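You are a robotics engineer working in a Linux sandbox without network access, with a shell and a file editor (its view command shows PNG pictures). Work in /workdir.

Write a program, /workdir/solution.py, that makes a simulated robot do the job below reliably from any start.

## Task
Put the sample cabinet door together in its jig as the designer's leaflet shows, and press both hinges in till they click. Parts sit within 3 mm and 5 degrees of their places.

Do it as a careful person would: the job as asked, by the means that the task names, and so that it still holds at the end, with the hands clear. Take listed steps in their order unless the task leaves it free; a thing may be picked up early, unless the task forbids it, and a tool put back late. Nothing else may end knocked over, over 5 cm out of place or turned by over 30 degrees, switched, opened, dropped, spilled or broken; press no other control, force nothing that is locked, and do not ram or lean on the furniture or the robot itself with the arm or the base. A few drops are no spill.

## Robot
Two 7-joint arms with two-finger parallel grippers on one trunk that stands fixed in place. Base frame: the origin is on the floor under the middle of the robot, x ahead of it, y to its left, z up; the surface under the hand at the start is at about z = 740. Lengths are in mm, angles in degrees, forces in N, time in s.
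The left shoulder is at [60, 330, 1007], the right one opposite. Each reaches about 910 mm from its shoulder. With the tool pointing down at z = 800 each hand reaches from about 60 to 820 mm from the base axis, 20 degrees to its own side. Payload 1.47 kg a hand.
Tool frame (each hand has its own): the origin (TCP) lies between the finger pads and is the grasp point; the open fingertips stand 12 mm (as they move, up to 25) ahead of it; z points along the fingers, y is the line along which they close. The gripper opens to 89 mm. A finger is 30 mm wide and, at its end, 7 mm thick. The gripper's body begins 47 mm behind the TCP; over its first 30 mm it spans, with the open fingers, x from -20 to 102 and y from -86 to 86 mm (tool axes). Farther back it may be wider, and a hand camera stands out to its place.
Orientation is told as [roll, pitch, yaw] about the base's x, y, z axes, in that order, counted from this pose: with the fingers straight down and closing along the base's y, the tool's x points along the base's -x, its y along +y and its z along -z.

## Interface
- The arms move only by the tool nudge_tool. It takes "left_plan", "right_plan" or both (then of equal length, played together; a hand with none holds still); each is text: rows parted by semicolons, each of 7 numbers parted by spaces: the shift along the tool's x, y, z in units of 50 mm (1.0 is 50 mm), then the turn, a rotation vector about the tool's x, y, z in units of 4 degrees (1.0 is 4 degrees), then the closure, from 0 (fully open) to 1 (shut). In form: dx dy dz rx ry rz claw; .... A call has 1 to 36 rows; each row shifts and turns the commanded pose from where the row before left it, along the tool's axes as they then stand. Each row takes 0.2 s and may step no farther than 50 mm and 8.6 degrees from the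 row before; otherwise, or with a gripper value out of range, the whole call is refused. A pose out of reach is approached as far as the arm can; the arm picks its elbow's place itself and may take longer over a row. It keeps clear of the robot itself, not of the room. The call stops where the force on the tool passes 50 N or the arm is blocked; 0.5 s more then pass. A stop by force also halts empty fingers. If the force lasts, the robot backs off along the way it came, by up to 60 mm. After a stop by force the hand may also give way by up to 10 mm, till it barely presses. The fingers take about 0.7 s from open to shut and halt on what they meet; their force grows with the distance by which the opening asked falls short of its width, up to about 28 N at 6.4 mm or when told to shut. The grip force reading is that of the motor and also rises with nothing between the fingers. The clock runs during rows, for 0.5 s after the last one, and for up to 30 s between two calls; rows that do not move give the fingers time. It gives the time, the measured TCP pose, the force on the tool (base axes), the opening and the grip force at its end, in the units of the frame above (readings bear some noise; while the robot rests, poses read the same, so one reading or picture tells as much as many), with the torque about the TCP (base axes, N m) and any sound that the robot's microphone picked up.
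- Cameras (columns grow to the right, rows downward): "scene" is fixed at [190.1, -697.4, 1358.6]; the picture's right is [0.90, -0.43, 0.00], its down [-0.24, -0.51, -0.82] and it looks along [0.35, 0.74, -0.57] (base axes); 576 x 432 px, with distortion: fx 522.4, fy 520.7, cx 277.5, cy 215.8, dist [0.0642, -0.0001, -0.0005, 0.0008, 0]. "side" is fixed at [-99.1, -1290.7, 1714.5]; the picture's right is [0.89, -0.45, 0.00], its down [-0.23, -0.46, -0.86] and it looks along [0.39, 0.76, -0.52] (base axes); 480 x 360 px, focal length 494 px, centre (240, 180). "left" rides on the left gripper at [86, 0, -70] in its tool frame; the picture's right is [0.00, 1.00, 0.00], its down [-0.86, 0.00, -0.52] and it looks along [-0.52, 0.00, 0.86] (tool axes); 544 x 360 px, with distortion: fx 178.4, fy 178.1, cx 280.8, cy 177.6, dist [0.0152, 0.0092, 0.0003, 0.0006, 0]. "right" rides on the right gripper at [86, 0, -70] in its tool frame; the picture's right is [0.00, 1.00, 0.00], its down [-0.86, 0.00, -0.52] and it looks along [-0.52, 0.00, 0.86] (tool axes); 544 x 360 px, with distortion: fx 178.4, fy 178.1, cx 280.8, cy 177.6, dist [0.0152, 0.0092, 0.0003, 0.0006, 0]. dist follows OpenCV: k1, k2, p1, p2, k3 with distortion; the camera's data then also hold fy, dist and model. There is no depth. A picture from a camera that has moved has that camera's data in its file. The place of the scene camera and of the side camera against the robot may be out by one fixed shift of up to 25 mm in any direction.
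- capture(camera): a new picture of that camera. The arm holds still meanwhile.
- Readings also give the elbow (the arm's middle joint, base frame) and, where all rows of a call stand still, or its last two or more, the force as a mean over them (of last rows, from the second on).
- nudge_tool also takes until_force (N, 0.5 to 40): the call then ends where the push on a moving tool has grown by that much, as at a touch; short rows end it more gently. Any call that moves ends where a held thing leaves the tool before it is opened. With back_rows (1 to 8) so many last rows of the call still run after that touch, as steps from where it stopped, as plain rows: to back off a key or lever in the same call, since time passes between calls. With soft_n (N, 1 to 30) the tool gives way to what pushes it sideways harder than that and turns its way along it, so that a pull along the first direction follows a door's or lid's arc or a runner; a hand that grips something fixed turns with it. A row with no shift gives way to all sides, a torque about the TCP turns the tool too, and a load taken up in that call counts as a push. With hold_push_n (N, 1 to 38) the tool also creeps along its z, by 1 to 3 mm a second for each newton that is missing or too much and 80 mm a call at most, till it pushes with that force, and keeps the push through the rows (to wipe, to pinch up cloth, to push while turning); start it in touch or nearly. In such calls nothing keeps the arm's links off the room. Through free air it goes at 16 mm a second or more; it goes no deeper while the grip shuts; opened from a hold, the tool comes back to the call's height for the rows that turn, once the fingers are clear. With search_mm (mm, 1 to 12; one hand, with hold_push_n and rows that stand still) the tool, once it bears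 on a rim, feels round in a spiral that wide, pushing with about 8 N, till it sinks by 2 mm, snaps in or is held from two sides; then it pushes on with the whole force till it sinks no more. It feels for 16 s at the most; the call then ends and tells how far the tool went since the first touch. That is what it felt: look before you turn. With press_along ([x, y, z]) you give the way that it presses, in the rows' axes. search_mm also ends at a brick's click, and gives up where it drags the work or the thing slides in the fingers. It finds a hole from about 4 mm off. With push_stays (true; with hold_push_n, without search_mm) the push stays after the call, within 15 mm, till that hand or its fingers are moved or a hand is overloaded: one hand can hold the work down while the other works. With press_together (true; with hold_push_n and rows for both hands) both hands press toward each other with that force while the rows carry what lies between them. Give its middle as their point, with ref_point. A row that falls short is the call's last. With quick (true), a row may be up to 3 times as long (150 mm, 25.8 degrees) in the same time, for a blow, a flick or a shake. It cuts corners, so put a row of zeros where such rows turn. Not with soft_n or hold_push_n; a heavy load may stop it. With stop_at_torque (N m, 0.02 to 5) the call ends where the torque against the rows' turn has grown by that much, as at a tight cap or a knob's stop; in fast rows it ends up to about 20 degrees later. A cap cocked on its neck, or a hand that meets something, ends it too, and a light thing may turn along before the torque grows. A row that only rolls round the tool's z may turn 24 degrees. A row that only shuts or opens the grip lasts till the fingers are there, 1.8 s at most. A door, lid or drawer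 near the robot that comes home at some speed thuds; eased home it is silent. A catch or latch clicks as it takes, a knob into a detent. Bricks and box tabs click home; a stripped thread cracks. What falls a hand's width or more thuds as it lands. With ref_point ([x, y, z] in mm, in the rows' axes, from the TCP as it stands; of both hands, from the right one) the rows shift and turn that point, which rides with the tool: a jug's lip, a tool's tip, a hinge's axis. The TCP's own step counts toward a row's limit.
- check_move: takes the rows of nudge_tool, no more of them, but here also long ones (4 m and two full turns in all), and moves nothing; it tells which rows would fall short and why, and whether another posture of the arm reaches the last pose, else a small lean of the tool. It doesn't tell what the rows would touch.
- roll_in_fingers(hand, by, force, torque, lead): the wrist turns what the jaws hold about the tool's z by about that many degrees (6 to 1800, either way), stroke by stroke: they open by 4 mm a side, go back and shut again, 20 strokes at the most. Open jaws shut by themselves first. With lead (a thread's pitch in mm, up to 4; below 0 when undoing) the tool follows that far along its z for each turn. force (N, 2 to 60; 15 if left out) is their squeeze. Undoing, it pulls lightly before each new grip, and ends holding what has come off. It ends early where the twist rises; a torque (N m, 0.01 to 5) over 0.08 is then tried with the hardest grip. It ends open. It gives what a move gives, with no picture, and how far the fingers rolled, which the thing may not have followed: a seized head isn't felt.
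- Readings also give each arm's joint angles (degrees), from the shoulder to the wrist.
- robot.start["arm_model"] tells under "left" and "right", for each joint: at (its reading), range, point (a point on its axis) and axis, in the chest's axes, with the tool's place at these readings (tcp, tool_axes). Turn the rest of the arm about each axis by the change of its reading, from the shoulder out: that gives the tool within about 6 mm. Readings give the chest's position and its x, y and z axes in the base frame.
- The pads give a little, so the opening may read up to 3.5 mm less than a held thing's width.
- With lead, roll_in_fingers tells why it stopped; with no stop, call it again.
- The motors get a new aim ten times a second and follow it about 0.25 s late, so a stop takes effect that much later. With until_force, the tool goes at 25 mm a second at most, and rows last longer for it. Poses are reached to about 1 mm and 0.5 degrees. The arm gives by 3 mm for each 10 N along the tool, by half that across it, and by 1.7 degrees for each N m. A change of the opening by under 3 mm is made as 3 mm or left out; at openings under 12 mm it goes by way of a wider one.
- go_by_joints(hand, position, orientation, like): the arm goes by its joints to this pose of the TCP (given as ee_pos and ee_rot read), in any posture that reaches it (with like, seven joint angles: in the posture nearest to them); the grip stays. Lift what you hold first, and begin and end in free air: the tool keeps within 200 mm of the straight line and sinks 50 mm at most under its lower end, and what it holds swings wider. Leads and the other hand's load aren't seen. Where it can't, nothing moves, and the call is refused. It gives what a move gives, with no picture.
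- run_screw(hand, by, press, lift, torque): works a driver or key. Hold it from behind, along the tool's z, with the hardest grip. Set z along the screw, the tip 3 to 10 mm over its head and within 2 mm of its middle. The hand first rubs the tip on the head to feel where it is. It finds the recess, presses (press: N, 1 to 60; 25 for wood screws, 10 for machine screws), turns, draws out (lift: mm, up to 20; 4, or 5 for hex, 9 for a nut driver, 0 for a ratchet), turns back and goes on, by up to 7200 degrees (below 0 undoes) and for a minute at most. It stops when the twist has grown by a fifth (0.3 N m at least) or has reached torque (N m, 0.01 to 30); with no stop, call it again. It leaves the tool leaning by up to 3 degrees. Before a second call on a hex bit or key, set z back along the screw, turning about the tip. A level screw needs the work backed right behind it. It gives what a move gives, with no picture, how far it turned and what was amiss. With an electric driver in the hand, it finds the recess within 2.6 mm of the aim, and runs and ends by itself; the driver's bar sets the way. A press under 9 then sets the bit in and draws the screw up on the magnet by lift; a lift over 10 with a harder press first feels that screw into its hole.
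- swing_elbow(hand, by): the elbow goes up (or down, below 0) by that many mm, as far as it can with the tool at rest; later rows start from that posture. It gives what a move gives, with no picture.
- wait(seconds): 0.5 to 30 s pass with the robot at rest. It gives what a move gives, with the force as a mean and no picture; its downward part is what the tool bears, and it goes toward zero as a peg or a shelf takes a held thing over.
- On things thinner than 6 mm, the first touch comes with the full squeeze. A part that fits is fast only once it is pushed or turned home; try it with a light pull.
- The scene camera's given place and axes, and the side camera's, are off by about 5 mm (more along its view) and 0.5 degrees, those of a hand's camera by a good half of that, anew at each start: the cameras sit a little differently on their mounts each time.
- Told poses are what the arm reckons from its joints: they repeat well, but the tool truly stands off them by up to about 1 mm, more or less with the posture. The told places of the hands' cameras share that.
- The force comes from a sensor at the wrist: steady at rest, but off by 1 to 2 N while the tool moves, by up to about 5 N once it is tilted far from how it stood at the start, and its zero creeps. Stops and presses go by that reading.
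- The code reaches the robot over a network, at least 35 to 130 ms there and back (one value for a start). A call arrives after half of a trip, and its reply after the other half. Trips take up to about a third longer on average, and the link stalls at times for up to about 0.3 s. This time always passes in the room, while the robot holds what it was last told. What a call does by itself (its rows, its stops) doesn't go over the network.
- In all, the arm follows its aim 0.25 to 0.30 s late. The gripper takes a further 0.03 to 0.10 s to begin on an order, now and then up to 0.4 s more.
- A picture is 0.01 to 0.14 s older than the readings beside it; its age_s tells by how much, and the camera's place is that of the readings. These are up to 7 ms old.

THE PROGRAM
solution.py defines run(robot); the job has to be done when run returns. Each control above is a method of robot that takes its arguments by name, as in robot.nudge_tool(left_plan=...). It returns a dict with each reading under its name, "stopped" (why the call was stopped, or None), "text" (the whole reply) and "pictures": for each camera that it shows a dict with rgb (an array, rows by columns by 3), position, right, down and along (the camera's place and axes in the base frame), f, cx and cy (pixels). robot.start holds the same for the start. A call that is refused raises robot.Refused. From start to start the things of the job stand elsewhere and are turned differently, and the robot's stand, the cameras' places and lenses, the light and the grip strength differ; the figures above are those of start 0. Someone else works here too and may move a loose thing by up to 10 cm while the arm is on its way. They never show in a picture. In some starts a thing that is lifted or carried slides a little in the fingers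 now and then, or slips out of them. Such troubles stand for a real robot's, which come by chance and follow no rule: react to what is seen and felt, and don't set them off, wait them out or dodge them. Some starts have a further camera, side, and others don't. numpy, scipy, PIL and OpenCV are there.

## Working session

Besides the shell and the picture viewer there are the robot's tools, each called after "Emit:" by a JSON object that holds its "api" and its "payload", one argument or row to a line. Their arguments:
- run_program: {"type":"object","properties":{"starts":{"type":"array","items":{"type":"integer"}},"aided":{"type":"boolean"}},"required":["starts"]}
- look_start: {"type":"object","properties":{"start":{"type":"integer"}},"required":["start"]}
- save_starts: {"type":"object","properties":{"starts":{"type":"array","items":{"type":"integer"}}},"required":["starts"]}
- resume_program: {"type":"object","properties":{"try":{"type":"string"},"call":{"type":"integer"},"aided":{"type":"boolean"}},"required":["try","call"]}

Start 0 reads:
t: 0.0
left_ee_pos: [378.5, 266.4, 1099.3]
left_ee_rot: [0.0, 0.0, 0.0]
left_wrist_force: [0.0, 0.0, 0.0]
left_moment: [0.0, 0.0, 0.0]
left_opening: 88.8
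left_finger_force: 0.0
left_joint angles: [40.8, -32.2, -21.0, 122.3, -11.0, 88.1, -156.8]
left_elbow: [-14.1, 419.1, 1280.8]
right_ee_pos: [445.9, -124.0, 1043.5]
right_ee_rot: [0.0, 0.0, -0.1]
right_wrist_force: [0.0, 0.0, 0.0]
right_moment: [0.0, 0.0, 0.0]
right_opening: 88.8
right_finger_force: 0.0
right_joint angles: [45.1, -8.4, -15.8, 113.1, -2.4, 75.0, -149.9]
right_elbow: [75.1, -335.0, 1304.0]
chest position: [0.2, 0.1, 1006.9]
chest axes: [[1.0, -0.0004, 0.0], [0.0004, 1.0, 0.0], [0.0, 0.0, 1.0]]
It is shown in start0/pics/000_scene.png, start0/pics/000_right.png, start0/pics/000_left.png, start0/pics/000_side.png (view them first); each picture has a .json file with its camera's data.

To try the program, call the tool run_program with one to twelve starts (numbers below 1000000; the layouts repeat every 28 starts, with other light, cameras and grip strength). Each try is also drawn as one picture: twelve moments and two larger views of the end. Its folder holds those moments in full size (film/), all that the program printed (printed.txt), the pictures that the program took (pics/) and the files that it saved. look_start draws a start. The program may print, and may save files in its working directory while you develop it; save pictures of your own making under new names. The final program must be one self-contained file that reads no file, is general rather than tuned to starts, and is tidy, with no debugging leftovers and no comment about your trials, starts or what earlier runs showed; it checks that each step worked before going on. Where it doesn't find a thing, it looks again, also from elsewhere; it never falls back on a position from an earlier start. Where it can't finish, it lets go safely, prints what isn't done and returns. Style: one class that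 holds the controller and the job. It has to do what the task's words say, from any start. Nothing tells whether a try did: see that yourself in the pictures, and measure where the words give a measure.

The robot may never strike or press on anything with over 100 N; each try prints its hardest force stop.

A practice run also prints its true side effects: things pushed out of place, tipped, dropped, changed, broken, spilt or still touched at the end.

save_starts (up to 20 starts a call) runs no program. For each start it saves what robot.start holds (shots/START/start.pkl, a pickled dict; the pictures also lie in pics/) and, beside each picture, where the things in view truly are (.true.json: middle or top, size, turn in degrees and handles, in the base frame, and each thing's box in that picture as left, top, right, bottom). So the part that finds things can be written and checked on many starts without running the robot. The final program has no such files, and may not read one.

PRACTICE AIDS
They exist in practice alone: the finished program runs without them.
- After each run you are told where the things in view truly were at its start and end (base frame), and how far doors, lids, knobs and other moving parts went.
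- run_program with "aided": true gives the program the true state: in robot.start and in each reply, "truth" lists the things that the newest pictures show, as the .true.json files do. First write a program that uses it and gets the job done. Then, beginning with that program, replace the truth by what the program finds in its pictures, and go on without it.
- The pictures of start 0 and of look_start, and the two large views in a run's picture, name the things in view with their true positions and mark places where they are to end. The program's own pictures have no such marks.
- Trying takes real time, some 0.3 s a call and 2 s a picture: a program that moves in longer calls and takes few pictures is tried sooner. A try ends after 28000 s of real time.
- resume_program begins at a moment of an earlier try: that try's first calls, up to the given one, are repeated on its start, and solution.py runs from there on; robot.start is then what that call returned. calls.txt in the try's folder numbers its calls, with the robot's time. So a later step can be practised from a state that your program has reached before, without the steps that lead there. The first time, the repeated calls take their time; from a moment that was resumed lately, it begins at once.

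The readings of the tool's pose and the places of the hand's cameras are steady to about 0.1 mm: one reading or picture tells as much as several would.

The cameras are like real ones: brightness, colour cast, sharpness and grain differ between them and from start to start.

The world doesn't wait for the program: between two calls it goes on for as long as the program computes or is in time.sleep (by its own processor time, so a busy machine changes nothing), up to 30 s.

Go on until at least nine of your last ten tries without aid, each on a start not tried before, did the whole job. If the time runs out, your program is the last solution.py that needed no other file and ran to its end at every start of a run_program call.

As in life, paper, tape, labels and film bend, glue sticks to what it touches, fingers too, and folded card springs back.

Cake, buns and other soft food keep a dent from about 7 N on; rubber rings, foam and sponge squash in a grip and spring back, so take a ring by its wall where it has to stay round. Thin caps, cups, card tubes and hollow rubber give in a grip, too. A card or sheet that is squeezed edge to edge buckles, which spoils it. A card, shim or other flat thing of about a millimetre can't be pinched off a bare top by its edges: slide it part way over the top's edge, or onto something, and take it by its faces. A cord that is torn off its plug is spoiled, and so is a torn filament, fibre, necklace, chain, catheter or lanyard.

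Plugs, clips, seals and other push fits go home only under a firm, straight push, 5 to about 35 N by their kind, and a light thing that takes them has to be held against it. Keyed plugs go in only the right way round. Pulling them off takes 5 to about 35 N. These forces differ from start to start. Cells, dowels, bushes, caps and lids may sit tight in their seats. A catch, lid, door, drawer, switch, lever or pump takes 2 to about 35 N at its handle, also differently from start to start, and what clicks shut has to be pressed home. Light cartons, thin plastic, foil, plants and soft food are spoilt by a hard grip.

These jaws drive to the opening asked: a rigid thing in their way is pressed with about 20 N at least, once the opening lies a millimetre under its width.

```bash
cd /workdir; ls -laR . | head -60; for f in start0/pics/*.json; do echo $f; cat $f; echo; done; nproc; free -g; python3 -c "import cv2, scipy, numpy; print(cv2.__version__, scipy.__version__, numpy.__version__)"
```

```text
.:
total 16
drwxr-xr-x  4 agent agent 4096 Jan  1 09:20 .
drwxr-xr-x 22 root  root  4096 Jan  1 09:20 ..
drwxr-xr-x  2 agent agent 4096 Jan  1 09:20 pics
drwxr-xr-x  3 agent agent 4096 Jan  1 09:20 start0

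./pics:
total 8
drwxr-xr-x 2 agent agent 4096 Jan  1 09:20 .
drwxr-xr-x 4 agent agent 4096 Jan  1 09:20 ..

./start0:
total 12
drwxr-xr-x 3 agent agent 4096 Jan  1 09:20 .
drwxr-xr-x 4 agent agent 4096 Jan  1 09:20 ..
drwxr-xr-x 2 agent agent 4096 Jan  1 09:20 pics

./start0/pics:
total 1236
drwxr-xr-x 2 agent agent   4096 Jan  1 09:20 .
drwxr-xr-x 3 agent agent   4096 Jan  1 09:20 ..
-rw-r--r-- 1 agent agent    272 Jan  1  1970 000_left.json
-rw-r--r-- 1 agent agent 276383 Jan  1  1970 000_left.png
-rw-r--r-- 1 agent agent    273 Jan  1  1970 000_right.json
-rw-r--r-- 1 agent agent 261967 Jan  1  1970 000_right.png
-rw-r--r-- 1 agent agent    275 Jan  1  1970 000_scene.json
-rw-r--r-- 1 agent agent 400685 Jan  1  1970 000_scene.png
-rw-r--r-- 1 agent agent    197 Jan  1  1970 000_side.json
-rw-r--r-- 1 agent agent 298662 Jan  1  1970 000_side.png
start0/pics/000_left.json
{"position": [293.0, 266.7, 1169.5], "right": [0.0011, 1.0, -0.0011], "down": [0.8546, -0.0004, 0.5194], "along": [0.5194, -0.0015, -0.8546], "f": 178.4, "cx": 280.8, "cy": 177.6, "fy": 178.1, "dist": [0.0152, 0.0092, 0.0003, 0.0006, 0], "model": "radial", "age_s": 0.029}
start0/pics/000_right.json
{"position": [359.3, -124.3, 1113.0], "right": [0.0022, 1.0, -0.0007], "down": [0.8552, -0.0015, 0.5183], "along": [0.5184, -0.0018, -0.8552], "f": 178.4, "cx": 280.8, "cy": 177.6, "fy": 178.1, "dist": [0.0152, 0.0092, 0.0003, 0.0006, 0], "model": "radial", "age_s": 0.045}
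start0/pics/000_scene.json
{"position": [190.1, -697.4, 1358.6], "right": [0.903, -0.4297, 0.0], "down": [-0.2438, -0.5122, -0.8235], "along": [0.3539, 0.7436, -0.5673], "f": 522.4, "cx": 277.5, "cy": 215.8, "fy": 520.7, "dist": [0.0642, -0.0001, -0.0005, 0.0008, 0], "model": "radial", "age_s": 0.021}
start0/pics/000_side.json
{"position": [-99.1, -1290.7, 1714.5], "right": [0.8906, -0.4547, 0.0], "down": [-0.2349, -0.4602, -0.8562], "along": [0.3893, 0.7625, -0.5167], "f": 494.5, "cx": 240.0, "cy": 180.0, "age_s": 0.02}
2
               total        used        free      shared  buff/cache   available
Mem:               3           0           3           0           0           3
Swap:              0           0           0
4.12.0 1.16.1 2.3.5
```

View /workdir/start0/pics/000_scene.png

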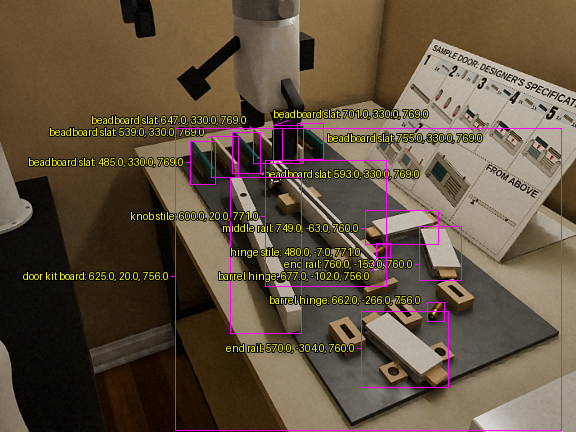

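View /workdir/start0/pics/000_right.png

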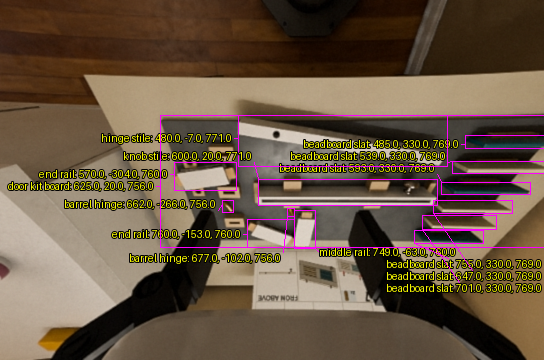

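View /workdir/start0/pics/000_left.png

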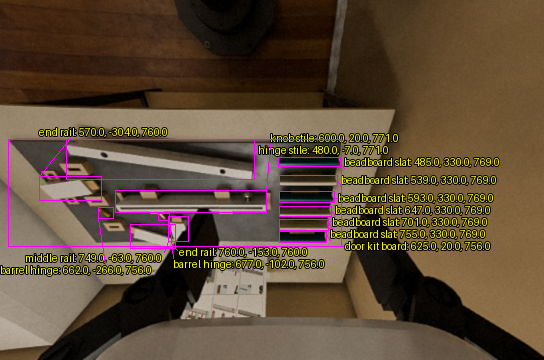

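View /workdir/start0/pics/000_side.png

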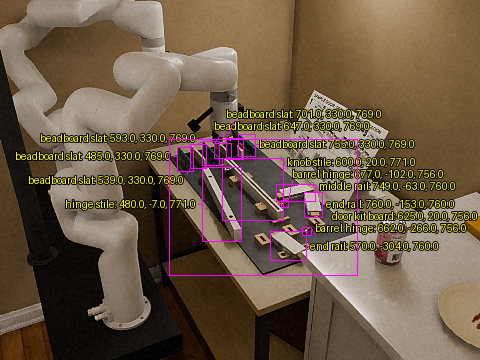

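Emit:
{"api": "save_starts", "payload": {
  "starts": [0,1,2,3,4,5,6,7,8,9,10,11,12,13]
}}

```text
shots/0: start.pkl, pics/000_scene.true.json, pics/000_right.true.json, pics/000_left.true.json, pics/000_side.true.json
shots/1: start.pkl, pics/000_scene.true.json, pics/000_right.true.json, pics/000_left.true.json, pics/000_side.true.json
shots/2: start.pkl, pics/000_scene.true.json, pics/000_right.true.json, pics/000_left.true.json, pics/000_side.true.json
shots/3: start.pkl, pics/000_scene.true.json, pics/000_right.true.json, pics/000_left.true.json, pics/000_side.true.json
shots/4: start.pkl, pics/000_scene.true.json, pics/000_right.true.json, pics/000_left.true.json, pics/000_side.true.json
shots/5: start.pkl, pics/000_scene.true.json, pics/000_right.true.json, pics/000_left.true.json, pics/000_side.true.json
shots/6: start.pkl, pics/000_scene.true.json, pics/000_right.true.json, pics/000_left.true.json, pics/000_side.true.json
shots/7: start.pkl, pics/000_scene.true.json, pics/000_right.true.json, pics/000_left.true.json, pics/000_side.true.json
shots/8: start.pkl, pics/000_scene.true.json, pics/000_right.true.json, pics/000_left.true.json, pics/000_side.true.json
shots/9: start.pkl, pics/000_scene.true.json, pics/000_right.true.json, pics/000_left.true.json, pics/000_side.true.json
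shots/10: start.pkl, pics/000_scene.true.json, pics/000_right.true.json, pics/000_left.true.json, pics/000_side.true.json
shots/11: start.pkl, pics/000_scene.true.json, pics/000_right.true.json, pics/000_left.true.json, pics/000_side.true.json
shots/12: start.pkl, pics/000_scene.true.json, pics/000_right.true.json, pics/000_left.true.json, pics/000_side.true.json
shots/13: start.pkl, pics/000_scene.true.json, pics/000_right.true.json, pics/000_left.true.json, pics/000_side.true.json
```

Emit:
{"api": "save_starts", "payload": {
  "starts": [14,15,16,17,18,19,20,21,22,23,24,25,26,27]
}}

```text
shots/14: start.pkl, pics/000_scene.true.json, pics/000_right.true.json, pics/000_left.true.json, pics/000_side.true.json
shots/15: start.pkl, pics/000_scene.true.json, pics/000_right.true.json, pics/000_left.true.json, pics/000_side.true.json
shots/16: start.pkl, pics/000_scene.true.json, pics/000_right.true.json, pics/000_left.true.json, pics/000_side.true.json
shots/17: start.pkl, pics/000_scene.true.json, pics/000_right.true.json, pics/000_left.true.json, pics/000_side.true.json
shots/18: start.pkl, pics/000_scene.true.json, pics/000_right.true.json, pics/000_left.true.json, pics/000_side.true.json
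shots/19: start.pkl, pics/000_scene.true.json, pics/000_right.true.json, pics/000_left.true.json, pics/000_side.true.json
shots/20: start.pkl, pics/000_scene.true.json, pics/000_right.true.json, pics/000_left.true.json, pics/000_side.true.json
shots/21: start.pkl, pics/000_scene.true.json, pics/000_right.true.json, pics/000_left.true.json, pics/000_side.true.json
shots/22: start.pkl, pics/000_scene.true.json, pics/000_right.true.json, pics/000_left.true.json, pics/000_side.true.json
shots/23: start.pkl, pics/000_scene.true.json, pics/000_right.true.json, pics/000_left.true.json, pics/000_side.true.json
shots/24: start.pkl, pics/000_scene.true.json, pics/000_right.true.json, pics/000_left.true.json, pics/000_side.true.json
shots/25: start.pkl, pics/000_scene.true.json, pics/000_right.true.json, pics/000_left.true.json, pics/000_side.true.json
shots/26: start.pkl, pics/000_scene.true.json, pics/000_right.true.json, pics/000_left.true.json, pics/000_side.true.json
shots/27: start.pkl, pics/000_scene.true.json, pics/000_right.true.json, pics/000_left.true.json, pics/000_side.true.json
```

```bash
cd /workdir; ls shots/0 shots/0/pics; cat shots/0/pics/000_scene.true.json; echo; python3 -c "
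import pickle
d=pickle.load(open('shots/0/start.pkl','rb'))
for k,v in d.items():
    if k=='pictures':
        for c,p in v.items(): print(c,{kk:(vv if kk!='rgb' else vv.shape) for kk,vv in p.items()})
    else: print(k,':',v)
"
```

```text
shots/0:
pics
start.pkl

shots/0/pics:
000_left.json
000_left.png
000_left.true.json
000_right.json
000_right.png
000_right.true.json
000_scene.json
000_scene.png
000_scene.true.json
000_side.json
000_side.png
000_side.true.json
{"time_s": 0.0, "things": [{"name": "end rail", "centre": [760.0, -153.0, 760.0], "size": [45.0, 22.0, 143.0], "yaw": 153.0, "tilt": 90, "foot_top_z": [749.0, 771.0], "box": [419, 226, 461, 280]}, {"name": "middle rail", "centre": [749.0, -63.0, 760.0], "size": [45.0, 22.0, 143.0], "yaw": 85.0, "tilt": 90, "foot_top_z": [749.0, 771.0], "box": [365, 210, 438, 244]}, {"name": "end rail", "centre": [570.0, -304.0, 760.0], "size": [45.0, 22.0, 143.0], "yaw": -171.0, "tilt": 90, "foot_top_z": [749.0, 771.0], "box": [361, 311, 448, 387]}, {"name": "beadboard slat", "centre": [485.0, 330.0, 769.0], "size": [146.0, 8.0, 40.0], "yaw": -90.0, "tilt": 0, "foot_top_z": [749.0, 789.0], "box": [190, 141, 215, 184]}, {"name": "beadboard slat", "centre": [593.0, 330.0, 769.0], "size": [146.0, 8.0, 40.0], "yaw": -90.0, "tilt": 0, "foot_top_z": [749.0, 789.0], "box": [232, 132, 260, 173]}, {"name": "beadboard slat", "centre": [755.0, 330.0, 769.0], "size": [146.0, 8.0, 40.0], "yaw": -90.0, "tilt": 0, "foot_top_z": [749.0, 789.0], "box": [297, 123, 323, 159]}, {"name": "beadboard slat", "centre": [539.0, 330.0, 769.0], "size": [146.0, 8.0, 40.0], "yaw": -90.0, "tilt": 0, "foot_top_z": [749.0, 789.0], "box": [211, 136, 238, 177]}, {"name": "beadboard slat", "centre": [647.0, 330.0, 769.0], "size": [146.0, 8.0, 40.0], "yaw": -90.0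, "tilt": 0, "foot_top_z": [749.0, 789.0], "box": [253, 128, 282, 163]}, {"name": "beadboard slat", "centre": [701.0, 330.0, 769.0], "size": [146.0, 8.0, 40.0], "yaw": -90.0, "tilt": 0, "foot_top_z": [749.0, 789.0], "box": [273, 125, 303, 163]}, {"name": "hinge stile", "centre": [480.0, -7.0, 771.0], "size": [400.0, 22.0, 45.0], "yaw": -99.0, "tilt": 0, "foot_top_z": [749.0, 794.0], "box": [230, 177, 301, 333]}, {"name": "barrel hinge", "centre": [677.0, -102.0, 756.0], "size": [14.0, 14.0, 32.0], "yaw": -145.0, "tilt": 90, "foot_top_z": [749.0, 763.0], "box": [376, 243, 390, 257]}, {"name": "barrel hinge", "centre": [662.0, -266.0, 756.0], "size": [14.0, 14.0, 32.0], "yaw": 55.0, "tilt": 90, "foot_top_z": [749.0, 763.0], "box": [427, 302, 444, 321]}, {"name": "knob stile", "centre": [600.0, 20.0, 771.0], "size": [400.0, 52.0, 45.0], "yaw": -90.0, "tilt": 0, "foot_top_z": [749.0, 794.0], "handles": [[581.0, 170.0, 771.0]], "box": [265, 160, 386, 286]}, {"name": "door kit board", "centre": [625.0, 20.0, 756.0], "size": [780.0, 360.0, 33.0], "yaw": -90.0, "tilt": 0, "foot_top_z": [740.0, 773.0], "box": [175, 128, 561, 430]}]}
stopped : None
text : t: 0.0
left_ee_pos: [378.5, 266.4, 1099.3]
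left_ee_rot: [0.0, 0.0, 0.0]
left_wrist_force: [0.0, 0.0, 0.0]
left_moment: [0.0, 0.0, 0.0]
left_opening: 88.8
left_finger_force: 0.0
left_joint angles: [40.8, -32.2, -21.0, 122.3, -11.0, 88.1, -156.8]
left_elbow: [-14.1, 419.1, 1280.8]
right_ee_pos: [445.9, -124.0, 1043.5]
right_ee_rot: [0.0, 0.0, -0.1]
right_wrist_force: [0.0, 0.0, 0.0]
right_moment: [0.0, 0.0, 0.0]
right_opening: 88.8
right_finger_force: 0.0
right_joint angles: [45.1, -8.4, -15.8, 113.1, -2.4, 75.0, -149.9]
right_elbow: [75.1, -335.0, 1304.0]
chest position: [0.2, 0.1, 1006.9]
chest axes: [[1.0, -0.0004, 0.0], [0.0004, 1.0, 0.0], [0.0, 0.0, 1.0]]
t : 0.0
left_ee_pos : [378.5, 266.4, 1099.3]
left_ee_rot : [0.0, 0.0, 0.0]
left_wrist_force : [0.0, 0.0, 0.0]
left_moment : [0.0, 0.0, 0.0]
left_opening : 88.8
left_finger_force : 0.0
left_joint angles : [40.8, -32.2, -21.0, 122.3, -11.0, 88.1, -156.8]
left_elbow : [-14.1, 419.1, 1280.8]
right_ee_pos : [445.9, -124.0, 1043.5]
right_ee_rot : [0.0, 0.0, -0.1]
right_wrist_force : [0.0, 0.0, 0.0]
right_moment : [0.0, 0.0, 0.0]
right_opening : 88.8
right_finger_force : 0.0
right_joint angles : [45.1, -8.4, -15.8, 113.1, -2.4, 75.0, -149.9]
right_elbow : [75.1, -335.0, 1304.0]
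chest position : [0.2, 0.1, 1006.9]
chest axes : [[1.0, -0.0004, 0.0], [0.0004, 1.0, 0.0], [0.0, 0.0, 1.0]]
scene {'position': array([ 190.1, -697.4, 1358.6]), 'right': array([ 0.903 , -0.4297,  0.    ]), 'down': array([-0.2438, -0.5122, -0.8235]), 'along': array([ 0.3539,  0.7436, -0.5673]), 'f': 522.4, 'cx': 277.5, 'cy': 215.8, 'fy': 520.7, 'dist': array([ 0.0642, -0.0001, -0.0005,  0.0008,  0.    ]), 'model': 'radial', 'age_s': 0.021, 'rgb': (432, 576, 3)}
right {'position': array([ 359.3, -124.3, 1113. ]), 'right': array([ 2.2e-03,  1.0e+00, -7.0e-04]), 'down': array([ 0.8552, -0.0015,  0.5183]), 'along': array([ 0.5184, -0.0018, -0.8552]), 'f': 178.4, 'cx': 280.8, 'cy': 177.6, 'fy': 178.1, 'dist': array([0.0152, 0.0092, 0.0003, 0.0006, 0.    ]), 'model': 'radial', 'age_s': 0.045, 'rgb': (360, 544, 3)}
left {'position': array([ 293. ,  266.7, 1169.5]), 'right': array([ 0.0011,  1.    , -0.0011]), 'down': array([ 8.546e-01, -4.000e-04,  5.194e-01]), 'along': array([ 0.5194, -0.0015, -0.8546]), 'f': 178.4, 'cx': 280.8, 'cy': 177.6, 'fy': 178.1, 'dist': array([0.0152, 0.0092, 0.0003, 0.0006, 0.    ]), 'model': 'radial', 'age_s': 0.029, 'rgb': (360, 544, 3)}
side {'position': array([  -99.1, -1290.7,  1714.5]), 'right': array([ 0.8906, -0.4547,  0.    ]), 'down': array([-0.2349, -0.4602, -0.8562]), 'along': array([ 0.3893,  0.7625, -0.5167]), 'f': 494.5, 'cx': 240.0, 'cy': 180.0, 'age_s': 0.02, 'rgb': (360, 480, 3)}
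arm_model : {'left': {'at': [40.83, -32.17, -20.96, 122.33, -10.97, 88.07, -156.77], 'range': [[-175.0, 175.0], [-116.0, 118.0], [-175.0, 175.0], [-3.0, 181.0], [-175.0, 175.0], [-95.0, 178.0], [-175.0, 175.0]], 'point': [[60.0, 330.0, 0.0], [60.0, 330.0, 0.0], [-58.0, 432.0, 248.0], [-14.4, 419.1, 274.1], [308.3, 296.7, 339.0], [308.3, 296.7, 339.0], [378.2, 266.6, 242.1]], 'axis': [[0.0, 0.0, -1.0], [0.6538, 0.7567, 0.0], [0.4029, -0.3481, -0.8465], [0.3814, 0.9046, -0.1904], [-0.9185, 0.3941, 0.0326], [0.3944, 0.919, -0.0002], [-0.0008, 0.0006, 1.0]], 'slides': [False, False, False, False, False, False, False], 'tcp': [378.4, 266.6, 92.3], 'tool_axes': [[-1.0, 0.0, -0.0008], [0.0, 1.0, -0.0006], [0.0008, -0.0006, -1.0]]}, 'right': {'at': [45.11, -8.43, -15.8, 113.13, -2.36, 75.03, -149.88], 'range': [[-175.0, 175.0], [-116.0, 118.0], [-175.0, 175.0], [-3.0, 181.0], [-175.0, 175.0], [-95.0, 178.0], [-175.0, 175.0]], 'point': [[60.0, -330.0, 0.0], [60.0, -330.0, 0.0], [29.7, -360.4, 289.8], [75.1, -335.1, 297.2], [380.3, -162.0, 283.4], [380.3, -162.0, 283.4], [446.0, -123.9, 186.3]], 'axis': [[0.0, 0.0, 1.0], [-0.7085, 0.7057, 0.0], [-0.1035, -0.1039, 0.9892], [-0.4916, 0.8699, 0.0399], [0.8358, 0.4842, -0.2589], [-0.5013, 0.8653, 0.0001], [-0.0005, -0.0002, -1.0]], 'slides': [False, False, False, False, False, False, False], 'tcp': [445.9, -124.0, 36.5], 'tool_axes': [[-1.0, 0.0006, 0.0005], [0.0006, 1.0, -0.0002], [-0.0005, -0.0002, -1.0]]}}
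```

```bash
cd /workdir; mkdir -p v; python3 -c "
import cv2
for c,s in (('scene',3),('right',3),('left',3)):
    im=cv2.imread(f'shots/0/pics/000_{c}.png')
    cv2.imwrite(f'v/s0_{c}.png',cv2.resize(im,None,fx=s,fy=s,interpolation=cv2.INTER_CUBIC))
"
```

```text
(no output)
```

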